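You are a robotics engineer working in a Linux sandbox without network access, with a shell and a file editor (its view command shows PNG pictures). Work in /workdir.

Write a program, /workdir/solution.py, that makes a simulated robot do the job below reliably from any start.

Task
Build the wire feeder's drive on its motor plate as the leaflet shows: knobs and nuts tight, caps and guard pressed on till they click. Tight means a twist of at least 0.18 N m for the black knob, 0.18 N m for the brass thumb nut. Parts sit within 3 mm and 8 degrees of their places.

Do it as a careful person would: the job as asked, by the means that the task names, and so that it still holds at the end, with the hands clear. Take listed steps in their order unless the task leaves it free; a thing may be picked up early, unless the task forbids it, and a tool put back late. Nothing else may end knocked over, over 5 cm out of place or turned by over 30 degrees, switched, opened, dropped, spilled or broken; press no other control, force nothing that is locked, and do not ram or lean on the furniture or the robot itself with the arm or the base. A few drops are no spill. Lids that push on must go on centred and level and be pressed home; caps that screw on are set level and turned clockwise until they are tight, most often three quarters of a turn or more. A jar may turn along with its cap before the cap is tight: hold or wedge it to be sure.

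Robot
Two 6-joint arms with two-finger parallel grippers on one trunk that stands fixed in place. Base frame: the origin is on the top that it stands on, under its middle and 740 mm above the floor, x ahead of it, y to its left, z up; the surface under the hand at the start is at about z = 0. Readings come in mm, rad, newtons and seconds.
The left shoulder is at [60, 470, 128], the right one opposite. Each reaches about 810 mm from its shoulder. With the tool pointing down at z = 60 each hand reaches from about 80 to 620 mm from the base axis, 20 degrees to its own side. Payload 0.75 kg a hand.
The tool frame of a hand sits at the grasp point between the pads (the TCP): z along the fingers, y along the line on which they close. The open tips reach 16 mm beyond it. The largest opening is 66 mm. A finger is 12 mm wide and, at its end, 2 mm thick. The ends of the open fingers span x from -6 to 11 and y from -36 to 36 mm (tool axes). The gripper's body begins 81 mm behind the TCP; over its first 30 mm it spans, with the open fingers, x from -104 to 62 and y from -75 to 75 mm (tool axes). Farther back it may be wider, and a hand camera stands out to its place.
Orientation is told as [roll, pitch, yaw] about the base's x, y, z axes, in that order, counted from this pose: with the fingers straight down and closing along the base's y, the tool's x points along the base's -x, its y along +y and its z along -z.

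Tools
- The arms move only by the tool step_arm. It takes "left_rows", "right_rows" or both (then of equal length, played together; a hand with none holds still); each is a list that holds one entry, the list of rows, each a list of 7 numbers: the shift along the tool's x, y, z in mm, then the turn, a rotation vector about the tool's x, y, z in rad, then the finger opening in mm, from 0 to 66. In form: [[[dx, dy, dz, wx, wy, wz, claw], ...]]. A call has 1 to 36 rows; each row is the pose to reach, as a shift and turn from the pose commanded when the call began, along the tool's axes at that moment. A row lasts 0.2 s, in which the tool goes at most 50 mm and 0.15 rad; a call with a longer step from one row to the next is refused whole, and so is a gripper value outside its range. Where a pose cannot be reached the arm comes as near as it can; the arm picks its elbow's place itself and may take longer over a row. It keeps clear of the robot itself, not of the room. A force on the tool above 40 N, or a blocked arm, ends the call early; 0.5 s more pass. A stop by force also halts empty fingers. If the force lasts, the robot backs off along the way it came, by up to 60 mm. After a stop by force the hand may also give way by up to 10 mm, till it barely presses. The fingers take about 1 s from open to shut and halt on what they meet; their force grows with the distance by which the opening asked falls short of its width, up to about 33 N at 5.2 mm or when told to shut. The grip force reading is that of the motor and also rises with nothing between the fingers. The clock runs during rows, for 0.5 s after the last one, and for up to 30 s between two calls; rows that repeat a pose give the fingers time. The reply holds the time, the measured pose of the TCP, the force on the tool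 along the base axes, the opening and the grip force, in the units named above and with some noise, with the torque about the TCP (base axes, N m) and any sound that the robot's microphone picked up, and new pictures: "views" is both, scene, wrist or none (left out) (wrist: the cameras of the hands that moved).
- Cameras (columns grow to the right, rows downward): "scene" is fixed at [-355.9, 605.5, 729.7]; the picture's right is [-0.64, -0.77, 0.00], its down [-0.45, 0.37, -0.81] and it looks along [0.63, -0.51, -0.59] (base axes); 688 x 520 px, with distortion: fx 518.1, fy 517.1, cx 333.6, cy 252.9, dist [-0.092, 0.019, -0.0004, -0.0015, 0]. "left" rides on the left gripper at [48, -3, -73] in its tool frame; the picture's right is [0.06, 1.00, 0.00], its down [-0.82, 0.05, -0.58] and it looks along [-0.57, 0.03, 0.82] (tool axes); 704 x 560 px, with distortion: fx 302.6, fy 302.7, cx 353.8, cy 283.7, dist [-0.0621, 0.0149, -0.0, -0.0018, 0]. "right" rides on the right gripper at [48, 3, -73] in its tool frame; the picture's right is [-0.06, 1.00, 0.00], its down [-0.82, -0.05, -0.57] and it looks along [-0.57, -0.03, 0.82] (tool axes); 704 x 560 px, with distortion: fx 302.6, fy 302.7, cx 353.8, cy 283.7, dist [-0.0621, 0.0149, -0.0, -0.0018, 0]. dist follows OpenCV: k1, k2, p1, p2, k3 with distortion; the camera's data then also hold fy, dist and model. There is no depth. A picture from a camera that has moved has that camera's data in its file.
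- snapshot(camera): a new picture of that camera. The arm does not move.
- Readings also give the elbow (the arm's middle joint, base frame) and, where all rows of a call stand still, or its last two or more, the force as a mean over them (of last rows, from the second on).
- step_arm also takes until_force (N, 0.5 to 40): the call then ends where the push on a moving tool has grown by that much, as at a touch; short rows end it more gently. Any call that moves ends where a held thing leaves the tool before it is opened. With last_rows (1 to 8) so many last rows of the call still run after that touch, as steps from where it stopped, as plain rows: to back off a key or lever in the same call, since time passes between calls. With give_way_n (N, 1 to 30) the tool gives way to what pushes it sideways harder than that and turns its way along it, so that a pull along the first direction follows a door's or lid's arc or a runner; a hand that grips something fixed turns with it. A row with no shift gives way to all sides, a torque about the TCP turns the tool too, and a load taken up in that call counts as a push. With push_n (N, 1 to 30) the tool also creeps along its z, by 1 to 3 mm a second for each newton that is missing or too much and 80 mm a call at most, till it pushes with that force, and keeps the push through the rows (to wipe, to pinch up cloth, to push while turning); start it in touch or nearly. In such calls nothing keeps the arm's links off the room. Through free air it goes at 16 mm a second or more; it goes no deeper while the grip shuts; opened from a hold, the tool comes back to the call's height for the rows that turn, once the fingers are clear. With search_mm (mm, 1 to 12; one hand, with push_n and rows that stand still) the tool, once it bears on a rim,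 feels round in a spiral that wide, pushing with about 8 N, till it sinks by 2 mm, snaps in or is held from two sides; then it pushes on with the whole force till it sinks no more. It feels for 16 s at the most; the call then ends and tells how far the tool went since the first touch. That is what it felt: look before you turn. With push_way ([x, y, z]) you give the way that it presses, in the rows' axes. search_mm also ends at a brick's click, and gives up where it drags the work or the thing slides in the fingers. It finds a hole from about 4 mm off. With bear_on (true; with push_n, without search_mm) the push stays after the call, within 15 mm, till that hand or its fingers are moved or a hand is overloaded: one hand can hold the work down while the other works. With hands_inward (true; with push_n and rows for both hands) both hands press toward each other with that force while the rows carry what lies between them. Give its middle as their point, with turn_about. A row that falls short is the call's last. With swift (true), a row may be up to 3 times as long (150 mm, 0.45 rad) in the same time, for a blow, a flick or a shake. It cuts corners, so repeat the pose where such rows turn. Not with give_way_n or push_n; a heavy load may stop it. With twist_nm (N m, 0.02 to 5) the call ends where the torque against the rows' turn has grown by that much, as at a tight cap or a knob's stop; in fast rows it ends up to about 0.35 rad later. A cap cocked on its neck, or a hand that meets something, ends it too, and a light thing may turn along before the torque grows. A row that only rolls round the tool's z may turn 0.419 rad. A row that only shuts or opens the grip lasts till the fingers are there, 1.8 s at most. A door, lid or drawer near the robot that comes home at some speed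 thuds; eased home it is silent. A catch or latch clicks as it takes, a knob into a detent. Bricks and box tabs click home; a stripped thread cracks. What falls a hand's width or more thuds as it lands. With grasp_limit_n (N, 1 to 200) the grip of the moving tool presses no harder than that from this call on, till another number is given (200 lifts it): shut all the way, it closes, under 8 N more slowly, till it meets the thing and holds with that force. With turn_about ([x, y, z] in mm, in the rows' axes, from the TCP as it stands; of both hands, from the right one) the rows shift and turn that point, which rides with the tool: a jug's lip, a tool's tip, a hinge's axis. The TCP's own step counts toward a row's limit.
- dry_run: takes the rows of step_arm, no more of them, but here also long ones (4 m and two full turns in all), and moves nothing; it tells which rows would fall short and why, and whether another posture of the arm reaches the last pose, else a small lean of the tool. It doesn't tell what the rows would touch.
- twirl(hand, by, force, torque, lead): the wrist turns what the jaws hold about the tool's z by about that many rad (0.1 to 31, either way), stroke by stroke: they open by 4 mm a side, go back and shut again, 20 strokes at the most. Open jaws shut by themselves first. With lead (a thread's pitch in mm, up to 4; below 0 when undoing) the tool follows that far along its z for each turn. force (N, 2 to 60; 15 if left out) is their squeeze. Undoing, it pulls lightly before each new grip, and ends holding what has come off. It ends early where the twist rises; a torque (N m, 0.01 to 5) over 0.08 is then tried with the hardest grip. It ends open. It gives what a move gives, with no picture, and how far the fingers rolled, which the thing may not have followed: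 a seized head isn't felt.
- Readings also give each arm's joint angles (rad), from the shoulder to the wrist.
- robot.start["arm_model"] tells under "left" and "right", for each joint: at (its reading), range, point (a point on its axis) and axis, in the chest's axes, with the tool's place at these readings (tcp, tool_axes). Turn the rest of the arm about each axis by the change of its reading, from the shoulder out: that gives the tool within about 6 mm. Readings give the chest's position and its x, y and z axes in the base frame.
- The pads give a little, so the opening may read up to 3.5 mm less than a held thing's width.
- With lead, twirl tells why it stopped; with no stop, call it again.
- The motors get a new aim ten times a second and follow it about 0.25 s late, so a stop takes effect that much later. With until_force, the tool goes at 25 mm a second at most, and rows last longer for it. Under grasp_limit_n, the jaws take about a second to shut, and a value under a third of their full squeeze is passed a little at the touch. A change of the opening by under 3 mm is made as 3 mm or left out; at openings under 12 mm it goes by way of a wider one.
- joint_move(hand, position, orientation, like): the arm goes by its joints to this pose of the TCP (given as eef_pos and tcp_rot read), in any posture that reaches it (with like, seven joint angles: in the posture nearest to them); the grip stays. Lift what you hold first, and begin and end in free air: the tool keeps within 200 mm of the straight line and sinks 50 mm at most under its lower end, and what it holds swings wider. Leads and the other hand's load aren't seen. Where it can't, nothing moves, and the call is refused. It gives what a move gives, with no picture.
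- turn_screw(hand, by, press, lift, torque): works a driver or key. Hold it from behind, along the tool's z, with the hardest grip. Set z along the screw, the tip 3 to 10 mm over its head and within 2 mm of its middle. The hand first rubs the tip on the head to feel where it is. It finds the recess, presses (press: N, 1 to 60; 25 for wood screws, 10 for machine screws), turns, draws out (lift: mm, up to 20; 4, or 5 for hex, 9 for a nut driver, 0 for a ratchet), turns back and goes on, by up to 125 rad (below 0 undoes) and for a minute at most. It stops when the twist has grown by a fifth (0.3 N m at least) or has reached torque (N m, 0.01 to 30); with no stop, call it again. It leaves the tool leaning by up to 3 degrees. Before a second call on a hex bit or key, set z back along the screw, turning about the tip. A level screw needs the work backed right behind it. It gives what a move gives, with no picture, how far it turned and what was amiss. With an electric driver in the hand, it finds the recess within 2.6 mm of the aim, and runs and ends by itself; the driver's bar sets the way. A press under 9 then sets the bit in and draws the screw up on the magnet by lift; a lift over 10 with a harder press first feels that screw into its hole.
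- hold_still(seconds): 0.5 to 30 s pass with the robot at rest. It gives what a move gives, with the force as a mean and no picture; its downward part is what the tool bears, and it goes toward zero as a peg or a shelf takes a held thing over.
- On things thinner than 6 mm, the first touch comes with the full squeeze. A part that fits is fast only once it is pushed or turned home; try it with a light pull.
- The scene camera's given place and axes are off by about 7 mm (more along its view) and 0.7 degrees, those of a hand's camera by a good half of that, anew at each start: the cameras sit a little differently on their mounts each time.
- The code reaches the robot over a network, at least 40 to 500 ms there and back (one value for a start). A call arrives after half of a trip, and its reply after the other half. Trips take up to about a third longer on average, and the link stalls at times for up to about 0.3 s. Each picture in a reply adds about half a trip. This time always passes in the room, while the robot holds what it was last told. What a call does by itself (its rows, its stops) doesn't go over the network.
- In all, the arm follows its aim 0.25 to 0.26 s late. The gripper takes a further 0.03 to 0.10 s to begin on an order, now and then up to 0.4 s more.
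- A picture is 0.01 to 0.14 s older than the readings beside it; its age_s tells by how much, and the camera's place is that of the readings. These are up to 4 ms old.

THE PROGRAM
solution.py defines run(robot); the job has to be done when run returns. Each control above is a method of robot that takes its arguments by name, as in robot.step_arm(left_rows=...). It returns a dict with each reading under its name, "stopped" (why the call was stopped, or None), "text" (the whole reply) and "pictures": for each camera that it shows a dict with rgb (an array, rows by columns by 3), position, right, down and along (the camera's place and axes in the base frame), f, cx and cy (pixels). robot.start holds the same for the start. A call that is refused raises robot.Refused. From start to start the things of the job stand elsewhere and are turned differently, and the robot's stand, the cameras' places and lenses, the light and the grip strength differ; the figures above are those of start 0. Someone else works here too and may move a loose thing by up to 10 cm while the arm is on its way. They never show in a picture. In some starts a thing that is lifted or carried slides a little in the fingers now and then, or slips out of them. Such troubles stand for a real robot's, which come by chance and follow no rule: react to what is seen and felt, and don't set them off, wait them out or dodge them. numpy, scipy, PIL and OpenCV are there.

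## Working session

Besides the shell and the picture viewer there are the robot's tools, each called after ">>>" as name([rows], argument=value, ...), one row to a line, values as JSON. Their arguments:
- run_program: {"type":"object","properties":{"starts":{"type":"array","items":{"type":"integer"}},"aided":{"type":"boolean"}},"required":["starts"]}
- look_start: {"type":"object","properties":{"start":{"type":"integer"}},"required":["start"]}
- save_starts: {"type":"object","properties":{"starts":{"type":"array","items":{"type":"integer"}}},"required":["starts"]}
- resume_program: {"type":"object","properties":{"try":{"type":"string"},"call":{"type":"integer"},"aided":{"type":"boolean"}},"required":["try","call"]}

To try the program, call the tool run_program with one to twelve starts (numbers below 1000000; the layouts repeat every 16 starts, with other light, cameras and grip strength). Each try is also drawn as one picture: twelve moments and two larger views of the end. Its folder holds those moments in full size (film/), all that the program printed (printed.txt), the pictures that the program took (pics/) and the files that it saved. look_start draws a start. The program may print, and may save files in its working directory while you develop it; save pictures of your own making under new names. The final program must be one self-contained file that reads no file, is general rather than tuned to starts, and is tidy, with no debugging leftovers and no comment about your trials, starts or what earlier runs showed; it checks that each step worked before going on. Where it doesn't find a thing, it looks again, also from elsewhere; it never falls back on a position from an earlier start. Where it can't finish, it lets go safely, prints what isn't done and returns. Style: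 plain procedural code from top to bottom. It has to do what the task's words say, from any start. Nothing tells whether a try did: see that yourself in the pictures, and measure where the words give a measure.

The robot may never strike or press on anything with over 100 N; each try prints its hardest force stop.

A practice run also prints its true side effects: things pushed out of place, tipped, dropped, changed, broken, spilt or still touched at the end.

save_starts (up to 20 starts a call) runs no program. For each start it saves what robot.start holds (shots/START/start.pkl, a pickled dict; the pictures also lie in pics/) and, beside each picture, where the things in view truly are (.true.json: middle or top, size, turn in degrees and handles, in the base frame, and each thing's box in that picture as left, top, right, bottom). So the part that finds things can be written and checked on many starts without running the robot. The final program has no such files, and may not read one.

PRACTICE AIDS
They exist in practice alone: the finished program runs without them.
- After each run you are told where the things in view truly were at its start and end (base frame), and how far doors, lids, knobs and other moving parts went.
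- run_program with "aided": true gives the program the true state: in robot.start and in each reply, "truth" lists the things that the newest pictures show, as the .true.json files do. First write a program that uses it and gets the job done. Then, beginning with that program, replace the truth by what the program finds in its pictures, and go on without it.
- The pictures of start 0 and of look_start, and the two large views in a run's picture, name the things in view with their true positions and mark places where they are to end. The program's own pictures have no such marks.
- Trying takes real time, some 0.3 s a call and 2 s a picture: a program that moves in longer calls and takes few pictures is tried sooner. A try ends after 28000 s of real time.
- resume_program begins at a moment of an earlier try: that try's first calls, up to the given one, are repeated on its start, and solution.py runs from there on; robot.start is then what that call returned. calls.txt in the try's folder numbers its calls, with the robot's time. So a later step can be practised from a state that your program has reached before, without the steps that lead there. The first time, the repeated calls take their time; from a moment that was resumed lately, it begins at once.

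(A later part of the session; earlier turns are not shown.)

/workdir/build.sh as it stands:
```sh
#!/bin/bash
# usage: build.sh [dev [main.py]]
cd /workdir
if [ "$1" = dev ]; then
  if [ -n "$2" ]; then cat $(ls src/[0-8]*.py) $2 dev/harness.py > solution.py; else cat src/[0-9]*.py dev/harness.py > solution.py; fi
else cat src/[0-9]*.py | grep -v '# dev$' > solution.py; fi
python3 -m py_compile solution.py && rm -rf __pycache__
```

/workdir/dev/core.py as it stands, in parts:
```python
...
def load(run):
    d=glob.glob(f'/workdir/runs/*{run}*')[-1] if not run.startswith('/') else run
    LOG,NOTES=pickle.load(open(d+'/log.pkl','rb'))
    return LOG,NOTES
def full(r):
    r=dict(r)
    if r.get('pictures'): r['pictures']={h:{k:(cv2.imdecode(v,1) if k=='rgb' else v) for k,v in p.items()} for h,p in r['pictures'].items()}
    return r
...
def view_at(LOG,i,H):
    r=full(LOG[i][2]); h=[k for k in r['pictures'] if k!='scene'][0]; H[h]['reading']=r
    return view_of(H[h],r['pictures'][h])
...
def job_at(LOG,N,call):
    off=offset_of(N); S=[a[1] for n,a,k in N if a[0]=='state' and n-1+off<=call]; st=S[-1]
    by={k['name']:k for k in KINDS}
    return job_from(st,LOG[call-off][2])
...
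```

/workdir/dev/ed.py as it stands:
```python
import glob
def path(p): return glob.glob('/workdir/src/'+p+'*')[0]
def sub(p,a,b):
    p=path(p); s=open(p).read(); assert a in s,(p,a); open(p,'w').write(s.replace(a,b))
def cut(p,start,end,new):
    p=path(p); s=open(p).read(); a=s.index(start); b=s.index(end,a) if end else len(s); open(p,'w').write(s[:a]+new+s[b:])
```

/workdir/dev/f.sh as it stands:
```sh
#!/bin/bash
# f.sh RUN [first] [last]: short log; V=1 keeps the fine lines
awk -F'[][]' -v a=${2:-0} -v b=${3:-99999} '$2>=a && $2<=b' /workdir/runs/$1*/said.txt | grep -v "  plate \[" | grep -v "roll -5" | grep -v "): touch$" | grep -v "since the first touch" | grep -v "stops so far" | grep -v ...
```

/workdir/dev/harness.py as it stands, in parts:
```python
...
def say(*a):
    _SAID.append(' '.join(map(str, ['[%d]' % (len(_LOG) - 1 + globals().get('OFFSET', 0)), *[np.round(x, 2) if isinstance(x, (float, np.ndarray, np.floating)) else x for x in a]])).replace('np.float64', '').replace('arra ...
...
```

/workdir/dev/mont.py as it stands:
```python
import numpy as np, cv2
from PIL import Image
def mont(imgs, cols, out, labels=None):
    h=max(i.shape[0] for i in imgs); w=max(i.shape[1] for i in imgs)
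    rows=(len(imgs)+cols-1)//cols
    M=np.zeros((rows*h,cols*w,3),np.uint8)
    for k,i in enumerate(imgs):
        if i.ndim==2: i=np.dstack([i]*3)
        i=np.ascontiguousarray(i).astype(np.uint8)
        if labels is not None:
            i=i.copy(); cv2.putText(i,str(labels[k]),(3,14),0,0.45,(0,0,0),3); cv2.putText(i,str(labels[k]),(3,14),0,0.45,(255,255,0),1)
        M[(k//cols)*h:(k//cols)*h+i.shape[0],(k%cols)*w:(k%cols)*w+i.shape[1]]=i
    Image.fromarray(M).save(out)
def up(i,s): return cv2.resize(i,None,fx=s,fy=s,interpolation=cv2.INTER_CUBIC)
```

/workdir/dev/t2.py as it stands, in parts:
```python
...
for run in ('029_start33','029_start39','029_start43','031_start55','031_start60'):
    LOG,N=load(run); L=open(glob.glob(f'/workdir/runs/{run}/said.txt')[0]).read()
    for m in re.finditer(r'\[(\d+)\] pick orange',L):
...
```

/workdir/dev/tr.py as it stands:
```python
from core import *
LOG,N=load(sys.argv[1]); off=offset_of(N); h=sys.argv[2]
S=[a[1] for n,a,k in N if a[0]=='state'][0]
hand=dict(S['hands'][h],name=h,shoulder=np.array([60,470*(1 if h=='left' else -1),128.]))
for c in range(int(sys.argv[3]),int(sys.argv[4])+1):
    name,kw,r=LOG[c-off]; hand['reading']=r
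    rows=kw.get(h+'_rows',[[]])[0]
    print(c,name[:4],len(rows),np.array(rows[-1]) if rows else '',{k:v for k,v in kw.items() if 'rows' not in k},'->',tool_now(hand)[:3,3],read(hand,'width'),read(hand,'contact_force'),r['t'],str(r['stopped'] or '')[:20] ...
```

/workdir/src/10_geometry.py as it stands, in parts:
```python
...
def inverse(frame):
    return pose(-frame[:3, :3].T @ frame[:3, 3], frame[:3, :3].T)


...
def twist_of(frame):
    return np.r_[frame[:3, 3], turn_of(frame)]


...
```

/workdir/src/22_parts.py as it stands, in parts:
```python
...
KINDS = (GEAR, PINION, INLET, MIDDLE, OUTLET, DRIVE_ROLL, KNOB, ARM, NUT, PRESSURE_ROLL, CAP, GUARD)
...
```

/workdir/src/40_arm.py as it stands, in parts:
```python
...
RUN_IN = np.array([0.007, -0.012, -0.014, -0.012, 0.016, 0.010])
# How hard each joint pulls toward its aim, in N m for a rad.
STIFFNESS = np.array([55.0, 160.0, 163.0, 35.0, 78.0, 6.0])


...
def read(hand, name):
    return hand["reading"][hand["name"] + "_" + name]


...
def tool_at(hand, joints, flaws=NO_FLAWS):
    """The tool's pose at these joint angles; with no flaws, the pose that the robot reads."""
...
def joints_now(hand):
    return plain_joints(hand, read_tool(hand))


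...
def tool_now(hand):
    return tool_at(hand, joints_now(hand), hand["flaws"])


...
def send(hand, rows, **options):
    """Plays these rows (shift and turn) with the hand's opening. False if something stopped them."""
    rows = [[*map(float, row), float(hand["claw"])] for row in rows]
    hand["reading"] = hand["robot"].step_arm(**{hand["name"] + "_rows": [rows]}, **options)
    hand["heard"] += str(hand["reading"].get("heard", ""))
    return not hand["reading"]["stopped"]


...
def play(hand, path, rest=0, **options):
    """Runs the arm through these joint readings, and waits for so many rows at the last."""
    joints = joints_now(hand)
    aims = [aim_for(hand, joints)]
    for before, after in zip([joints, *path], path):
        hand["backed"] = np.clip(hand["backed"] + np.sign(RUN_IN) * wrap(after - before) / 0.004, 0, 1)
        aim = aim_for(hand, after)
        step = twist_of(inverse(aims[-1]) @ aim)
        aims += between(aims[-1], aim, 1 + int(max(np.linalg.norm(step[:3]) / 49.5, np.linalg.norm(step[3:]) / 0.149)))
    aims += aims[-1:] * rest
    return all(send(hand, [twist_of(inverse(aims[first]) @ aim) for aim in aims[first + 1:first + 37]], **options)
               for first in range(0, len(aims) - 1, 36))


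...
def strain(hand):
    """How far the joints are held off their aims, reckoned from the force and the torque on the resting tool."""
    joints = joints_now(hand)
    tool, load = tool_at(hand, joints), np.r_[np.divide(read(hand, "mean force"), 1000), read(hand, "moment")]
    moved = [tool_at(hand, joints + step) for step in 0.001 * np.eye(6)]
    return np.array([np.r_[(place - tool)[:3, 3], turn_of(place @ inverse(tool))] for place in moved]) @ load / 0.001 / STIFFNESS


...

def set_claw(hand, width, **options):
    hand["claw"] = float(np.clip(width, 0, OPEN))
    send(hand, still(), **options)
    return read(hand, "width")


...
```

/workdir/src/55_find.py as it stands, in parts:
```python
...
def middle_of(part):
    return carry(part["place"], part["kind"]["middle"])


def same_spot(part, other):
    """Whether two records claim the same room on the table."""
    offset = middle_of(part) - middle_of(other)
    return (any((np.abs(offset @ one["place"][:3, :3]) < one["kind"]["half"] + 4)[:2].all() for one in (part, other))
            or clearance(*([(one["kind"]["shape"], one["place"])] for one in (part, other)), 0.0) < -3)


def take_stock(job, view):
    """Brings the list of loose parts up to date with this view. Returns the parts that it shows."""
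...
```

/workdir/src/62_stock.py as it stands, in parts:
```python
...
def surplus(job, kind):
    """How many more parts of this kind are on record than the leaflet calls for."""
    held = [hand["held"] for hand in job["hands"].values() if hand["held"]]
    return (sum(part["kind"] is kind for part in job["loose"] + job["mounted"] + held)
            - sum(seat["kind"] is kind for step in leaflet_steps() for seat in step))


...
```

```bash
cd /workdir/dev; python3 tr.py 031_start58 right 489 504 | cut -c1-190 | sed -E 's/  +/ /g';  python3 tr.py 031_start58 left 489 504 | cut -c1-190 | sed -E 's/  +/ /g' | grep -v "step 0"; V=1 W=150 ./f.sh 031_start58 640 690 | grep -v relax
```

```text
489 step 7 [ 2.1 -1.47 3.31 0.01 0.01 0. 0. ] {} -> [313.69 25.66 118.37] 20.5 [-2.4, -4.8, -1.4] 1115.6 
490 step 18 [-0.85 1. 42.2 -0. -0. -0. 0. ] {'until_force': 7.0} -> [312.93 25.53 106.63] 20.5 [2.5, 5.4, 0.8] 1117.1 stopped in row 4 (ri 
491 step 10 [0. 0. 0. 0. 0. 0. 0.] {'push_n': 6.0} -> [313.23 24.83 77.69] 20.5 [1.8, 3.0, 3.9] 1119.7 
492 step 4 [0. 0. 0. 0. 0. 0. 0.] {} -> [313.24 24.83 77.7 ] 20.5 [1.8, 4.7, 1.8] 1121.2 
493 step 4 [-3.42 1.27 -6.45 -0.01 -0.02 0. 0. ] {} -> [313.34 25.83 78.01] 20.5 [-2.3, -3.0, -2.6] 1122.6 
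494 step 4 [0. 0. 0. 0. 0. 0. 0.] {} -> [313.34 25.82 78.21] 20.5 [-2.7, -3.5, -2.4] 1124.1 
495 step 4 [ 4.09 -0.13 6.49 0.01 0.02 -0. 0. ] {} -> [313.24 25.73 77.71] 20.5 [1.7, 3.6, 3.8] 1125.6 
496 step 4 [0. 0. 0. 0. 0. 0. 0.] {} -> [313.24 25.73 77.71] 20.5 [1.4, 4.1, 2.6] 1127.0 
497 step 4 [-3.15 0.88 -6.73 -0.01 -0.02 0. 0. ] {} -> [313.14 25.52 79.72] 20.5 [-0.2, -1.4, 0.9] 1128.5 
498 step 4 [0. 0. 0. 0. 0. 0. 0.] {} -> [313.24 25.42 79.31] 20.5 [0.5, 1.4, 0.0] 1130.0 
499 step 4 [-0.78 -1.1 -0.88 0. -0. -0. 0. ] {} -> [313.24 25.42 79.41] 20.5 [0.8, 0.5, -0.9] 1131.4 
500 step 4 [0. 0. 0. 0. 0. 0. 0.] {} -> [313.25 25.42 79.52] 20.5 [0.8, 1.1, -1.1] 1132.9 
501 step 4 [ 1.2 1.49 1.01 -0. 0. -0. 0. ] {} -> [313.35 25.61 81.12] 20.5 [-2.2, -4.1, -2.9] 1134.3 
502 step 1 [0. 0. 0. 0. 0. 0. 0.] {'views': 'wrist'} -> [313.45 25.61 81.32] 20.5 [-2.6, -4.8, -2.9] 1135.2 
503 step 10 [ -1.05 0.74 -43.62 -0. -0. 0. 0. ] {} -> [314.62 27.83 126.11] 20.5 [-1.8, -2.1, -1.9] 1139.2 
504 step 36 [183.29 33.41 47.65 0.03 0.03 -0.71 0. ] {} -> [137.34 -31.15 85. ] 20.5 [0.1, -0.1, -0.2] 1148.4 
[643] roll 5.5 5.5 [312.9 25.9 104.2] 25.3 M0.00 [-0.1, 0.9, 1.3]
[647] roll 5.5 5.5 [312.5 23.6 100.4] 24.9 M-0.00 [-2.0, -5.3, 1.0]
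[651] roll 5.5 5.5 [312.7 24.3 102.2] 25.5 M0.00 [-4.1, -8.8, -0.3]
[653] roll 5.5 5.5 [313.0 26.1 100.0] 24.5 M0.00 [-2.1, -3.0, -0.8]
[659] STOP right hand: the held thing left the tool
[659] roll 5.5 1.7 [331.7 15.6 99.5] 2.1 M0.00 [-0.4, -0.8, -1.0]
[659] LOST brass thumb nut [331.7 15.6 99.5]
[662] examine brass thumb nut [-0.5, 0.6, 1.2, 0.4, 0.1, 0.0, 0.7] [-0.0, 0.1, 2.4, 0.3, -0.1, 0.0, 0.8] [-1.0, 0.9, 3.2, 5.5, 5.0, -0.0, 0.7]
[662] mounted? brass thumb nut False True
[662] search brass thumb nut [313.5 26.4 60. ]
[669] stray brass thumb nut [313.0 24.7 86.0] [1, 0.6, 0.8, 1.5, 1, 0.6, 0.8, 1.5, 0, 0.6, 0.8, 1.5]
[669] direct left 0.9 0.5
[672] above [0.3 0.0 0.0] True
[675] at grip [-0.3 0.8 -0.3] 0.8
[676] width 25.8 25.4
[677] roll 2.8 2.8 [312.4 25.7 100.6] 24.5 M0.00 [-1.1, 1.5, 7.1]
[689] STOP left hand: the torque grew by the amount asked
[689] roll 5.6 4.6 [319.7 27.2 98.4] 23.6 M0.00 [1.8, 0.4, -0.2]
[690] roll -0.8 -0.8 [313.7 26.3 97.7 ] 37.4 M-0.00 [0.2, -0.8, -1.2]
```

```bash
cd /workdir/dev; cat > t3.py <<'E'
from core import *
from multiprocessing import Pool
def one(run):
    LOG,N=load(run); n0=[n for n,a,k in N if a[0]=='state'][0]
    L=open(f'/workdir/runs/{run}/said.txt').read().split('\n')
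    line=[l for l in L if l.count('[')==3 and '50.' in l][0]; c0=int(line[1:line.index(']')])
    job=job_at(LOG,N,n0); ref=job['loose']; job['loose']=[]
    cs=[c for c in range(1,c0+1) if LOG[c][2].get('pictures')][-8:]
    for c in cs:
        for h in job['hands'].values(): h['reading']=LOG[c][2]
        take_stock(job,view_at(LOG,c,job['hands']))
    odd=[(p['kind']['name'],middle_of(p)[:2].round().tolist(),round(p['merit'],2)) for p in job['loose'] if not any(o['kind'] is p['kind'] and same_spot(p,o) for o in ref)]
    return run,line[line.rindex('['):],[surplus(job,k) for k in KINDS],odd
runs=sorted(d.split('/')[-1] for d in glob.glob('/workdir/runs/031_*')+glob.glob('/workdir/runs/029_*'))
with Pool(4) as p:
    for r in p.imap(one,runs): print(r[0][-10:],r[1].replace(' ',''),str(r[2]).replace(' ',''),r[3])
E
nproc; OMP_NUM_THREADS=1 python3 t3.py
```

```text
2
29_start32 [0,0,0,0,0,0,0,0,0,0,0,0] [0,0,0,0,0,0,0,0,0,0,0,0] []
29_start33 [0,0,0,0,0,0,0,0,0,0,0,0] [0,0,0,0,0,0,0,0,0,0,0,0] []
29_start35 [0,0,0,0,0,0,0,0,0,0,0,0] [0,0,0,0,0,0,0,0,0,0,0,0] []
29_start36 [0,0,0,0,0,0,0,0,0,0,0,0] [0,0,0,0,0,0,0,0,0,0,0,0] []
29_start38 [0,0,0,0,0,0,0,0,0,0,0,0] [0,0,0,0,0,0,0,0,0,0,0,0] []
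29_start39 [0,1,0,0,0,-1,0,0,0,0,0,0] [0,0,0,0,0,0,0,0,0,0,0,0] [('silver pressure roll', [470.0, 177.0], 0.54)]
29_start41 [0,0,0,1,0,0,0,0,0,0,0,0] [0,0,0,1,0,0,0,0,0,0,0,0] [('black middle guide', [372.0, -79.0], 0.44)]
29_start42 [0,0,0,0,0,0,0,0,0,0,0,0] [0,0,0,0,0,0,0,0,0,0,0,0] []
29_start43 [0,0,0,0,0,0,0,0,0,0,0,0] [0,0,0,0,0,0,0,0,0,0,0,0] []
29_start44 [0,0,0,0,0,0,0,0,0,0,0,0] [0,0,0,0,0,0,0,0,0,0,0,0] []
29_start45 [0,0,0,0,0,0,0,0,0,0,0,0] [0,0,0,0,0,0,0,0,0,0,0,0] []
29_start46 [0,1,0,0,0,0,0,0,-1,0,0,0] [0,1,0,0,0,0,0,0,-1,0,0,0] [('brass pinion', [320.0, -27.0], 0.58)]
31_start47 [0,0,0,0,0,0,0,0,0,-1,0,0] [0,0,0,0,0,0,0,0,0,0,0,0] [('silver pressure roll', [174.0, -462.0], 0.6)]
31_start48 [0,0,0,0,0,-1,2,0,1,-1,0,0] [0,0,0,0,0,-1,1,0,1,0,0,0] [('brass thumb nut', [380.0, 272.0], 0.6), ('black knob', [52.0, -11.0], 0.45)]
31_start49 [0,0,0,0,0,0,0,0,0,-1,0,0] [0,0,0,0,0,0,0,0,0,0,0,0] [('silver pressure roll', [-15.0, -250.0], 0.95)]
31_start50 [0,0,0,0,0,0,0,0,0,0,0,0] [0,0,0,0,0,0,0,0,0,0,0,0] []
31_start52 [0,0,0,0,0,-1,0,0,1,0,0,0] [0,0,0,0,0,0,0,0,0,0,0,0] []
31_start53 [0,0,0,0,0,0,0,0,0,0,0,0] [0,0,0,0,0,0,0,0,0,0,0,0] []
31_start55 [0,0,0,0,0,0,0,0,0,0,0,0] [0,0,0,0,0,0,0,0,0,0,0,0] []
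31_start56 [0,0,0,0,0,0,0,0,0,0,0,0] [0,0,0,0,0,0,0,0,0,0,0,0] []
31_start58 [0,0,0,0,0,0,0,0,0,0,0,0] [0,0,0,0,0,0,0,0,0,0,0,0] []
31_start60 [0,0,0,0,0,0,0,0,0,0,0,0] [0,0,0,0,0,0,0,0,0,0,0,0] []
31_start61 [0,0,0,1,0,0,0,0,0,0,1,0] [0,0,0,1,0,0,0,0,0,0,2,0] [('red cap', [571.0, 23.0], 0.98), ('red cap', [-0.0, 251.0], 1.1), ('red cap', [570.0, 59.0], 0.83), ('black middle guide', [515.0, -230.0], 0.47)]
31_start62 [0,0,0,0,0,0,0,0,-1,0,0,0] [0,0,0,0,0,0,0,0,-1,0,0,0] []
```

```bash
cd /workdir/dev; V=1 W=150 ./f.sh 031_start58 440 492 | grep -E "lined|down|felt|offset|searched"; python3 - <<'E'
import glob,re,numpy as np
from collections import Counter
cnt=Counter(); lifts=[]
for f in sorted(glob.glob('/workdir/runs/031_*/said.txt')):
    seq=[]
    for l in list(open(f))+['[99999] relax [0 0 0]']:
        m=re.match(r'\[(\d+)\] +relax \[([^\]]*)\]',l)
        if not m: continue
        c=int(m.group(1)); p=np.array(m.group(2).split(),float)
        if seq and c!=seq[-1][0]+2:
            cnt[len(seq)]+=1; lifts.append((round(seq[-1][1][2]-seq[0][1][2],1),round(np.linalg.norm((seq[-1][1]-seq[0][1])[:2]),1),f[-13:-9],seq[0][0])); seq=[]
        seq.append((c,p))
print(cnt); print(sorted(lifts)[-15:]); print(sorted(lifts,key=lambda x:x[1])[-10:])
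E
```

```text
[444] felt [0.2 0.1 2.7] [0.6, 0.5, 0.4]
[445] offset [-0.1 0.5 2.6 -0.1 -1.0 -0.4 ]
[447] offset [1.4 -0.8 48.2 -0.9 -0.8 -0.1]
[452] lined [0.3 0.7 43.1]
[453] down [-0.4 -0.1 16.4] [3.3, 4.9, 0.6]
[464] felt [-0.1 0.2 3.1] [-2.1, -3.3, -2.1]
[465] offset [0.3 0.2 2.4 -0.6 -1.7 -0.4]
[467] offset [2.5 -1.0 53.0 -1.4 -2.0 -0.5]
[468] lined [-0.4 -0.1 41.9]
[469] down [-0.3 0.9 32.8] [1.7, 4.2, 0.2]
[480] felt [-0.2 -0.4 2.4] [1.1, 2.1, -0.1]
[481] offset [-0.9 1.4 2.2 0.3 -0.4 -0.4]
[483] offset [0.2 2.1 47.3 -0.3 -0.6 -0.2]
[489] lined [0.2 0.2 41.2]
[490] down [-0.4 0.1 29.5] [2.5, 5.4, 0.8]
Counter({1: 116, 5: 80, 2: 56, 3: 37, 4: 34, 10: 12, 7: 6, 6: 4, 8: 3, 9: 2})
[(np.float64(0.8), np.float64(0.4), 'rt58', 536), (np.float64(0.8), np.float64(0.6), 'rt58', 509), (np.float64(0.8), np.float64(0.7), 'rt61', 579), (np.float64(0.8), np.float64(0.9), 'rt49', 104), (np.float64(1.1), np.float64(0.6), 'rt61', 100), (np.float64(1.4), np.float64(0.3), 'rt56', 456), (np.float64(1.4), np.float64(0.8), 'rt52', 270), (np.float64(1.6), np.float64(0.2), 'rt56', 234), (np.float64(1.8), np.float64(0.6), 'rt58', 492), (np.float64(1.9), np.float64(0.9), 'rt58', 784), (np.float64(2.1), np.float64(0.7), 'rt47', 179), (np.float64(2.2), np.float64(0.6), 'rt58', 436), (np.float64(2.3), np.float64(0.7), 'rt53', 164), (np.float64(2.3), np.float64(1.3), 'rt50', 191), (np.float64(3.3), np.float64(0.4), 'rt58', 471)]
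[(np.float64(0.1), np.float64(1.2), 'rt58', 243), (np.float64(2.3), np.float64(1.3), 'rt50', 191), (np.float64(-0.1), np.float64(1.3), 'rt58', 763), (np.float64(-0.9), np.float64(1.4), 'rt50', 353), (np.float64(-0.1), np.float64(1.5), 'rt56', 141), (np.float64(0.5), np.float64(1.5), 'rt62', 654), (np.float64(0.6), np.float64(2.0), 'rt56', 775), (np.float64(-1.4), np.float64(2.2), 'rt55', 565), (np.float64(-0.8), np.float64(2.8), 'rt52', 356), (np.float64(-0.4), np.float64(5.4), 'rt48', 516)]
```

```bash
cd /workdir/dev; python3 - <<'E'
from core import *
np.set_printoptions(precision=4)
for run in ('031_start58','031_start60','031_start56','031_start47'):
    LOG,N=load(run); job=job_at(LOG,N,100); S=[]
    for c in range(5,len(LOG)):
        name,kw,r=LOG[c]
        if kw.get('views')=='wrist':
            hn=[k for k in kw if 'rows' in k][0][:-5]; h=job['hands'][hn]; h['reading']=r
            if tool_now(h)[2,3]>115 and hn+'_mean force' in r: S.append(strain(h))
    S=np.array(S); print(run,len(S)); print(np.percentile(S,[3,50,97],axis=0))
E
```

```text
031_start58 82
[[-0.0061 -0.0035 -0.0076 -0.0033 -0.0129 -0.0072]
 [-0.0004  0.0005  0.0009 -0.0001 -0.0008 -0.001 ]
 [ 0.0042  0.0062  0.0077  0.0034  0.0137  0.0056]]
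031_start60 60
[[-0.005  -0.0033 -0.0079 -0.0033 -0.0138 -0.0059]
 [-0.0001  0.0011  0.002   0.0001 -0.001   0.0003]
 [ 0.0051  0.0055  0.0071  0.0033  0.0106  0.0072]]
031_start56 72
[[-0.0075 -0.0027 -0.0061 -0.003  -0.0115 -0.006 ]
 [-0.0002  0.0009  0.0012 -0.0005 -0.0004  0.0001]
 [ 0.0043  0.0046  0.0083  0.0025  0.0143  0.0086]]
031_start47 87
[[-0.0043 -0.0033 -0.0064 -0.0034 -0.0089 -0.0047]
 [-0.0005  0.0004 -0.001  -0.0003 -0.0007  0.0013]
 [ 0.0061  0.0047  0.0064  0.003   0.01    0.0066]]
```

```bash
cd /workdir/dev; cat > e1.py <<'E'
from ed import *
sub('40_arm','''# How hard each joint pulls toward its aim, in N m for a rad.
STIFFNESS = np.array([55.0, 160.0, 163.0, 35.0, 78.0, 6.0])
''','''# How hard each joint pulls toward its aim (N m for a rad), and how far off it friction alone can hold it (rad).
STIFFNESS = np.array([55.0, 160.0, 163.0, 35.0, 78.0, 6.0])
FRICTION = np.array([0.005, 0.005, 0.007, 0.003, 0.012, 0.008])
''')
cut('40_arm','''        joints = joints_now(hand)
        row = twist_of(inverse(tool_at(hand, joints)) @ tool_at(hand, joints + 0.68''','def set_claw','''        joints, off = joints_now(hand), strain(hand)
        jump, row = (twist_of(inverse(tool_at(hand, joints)) @ tool_at(hand, joints + off - np.clip(off, -held, held)))
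                     for held in (FRICTION, FRICTION / 2))
        say('  relax', tool_now(hand)[:3, 3], read(hand, 'mean force'), read(hand, 'moment'), jump[:3])  # dev
        if np.linalg.norm(jump[:3]) < 1.5:
            break
        send(hand, np.outer(np.linspace(0.2, 0.75, 4), row))


''')
E
python3 e1.py; cd ..; ./build.sh dev
```

```text
(no output)
```

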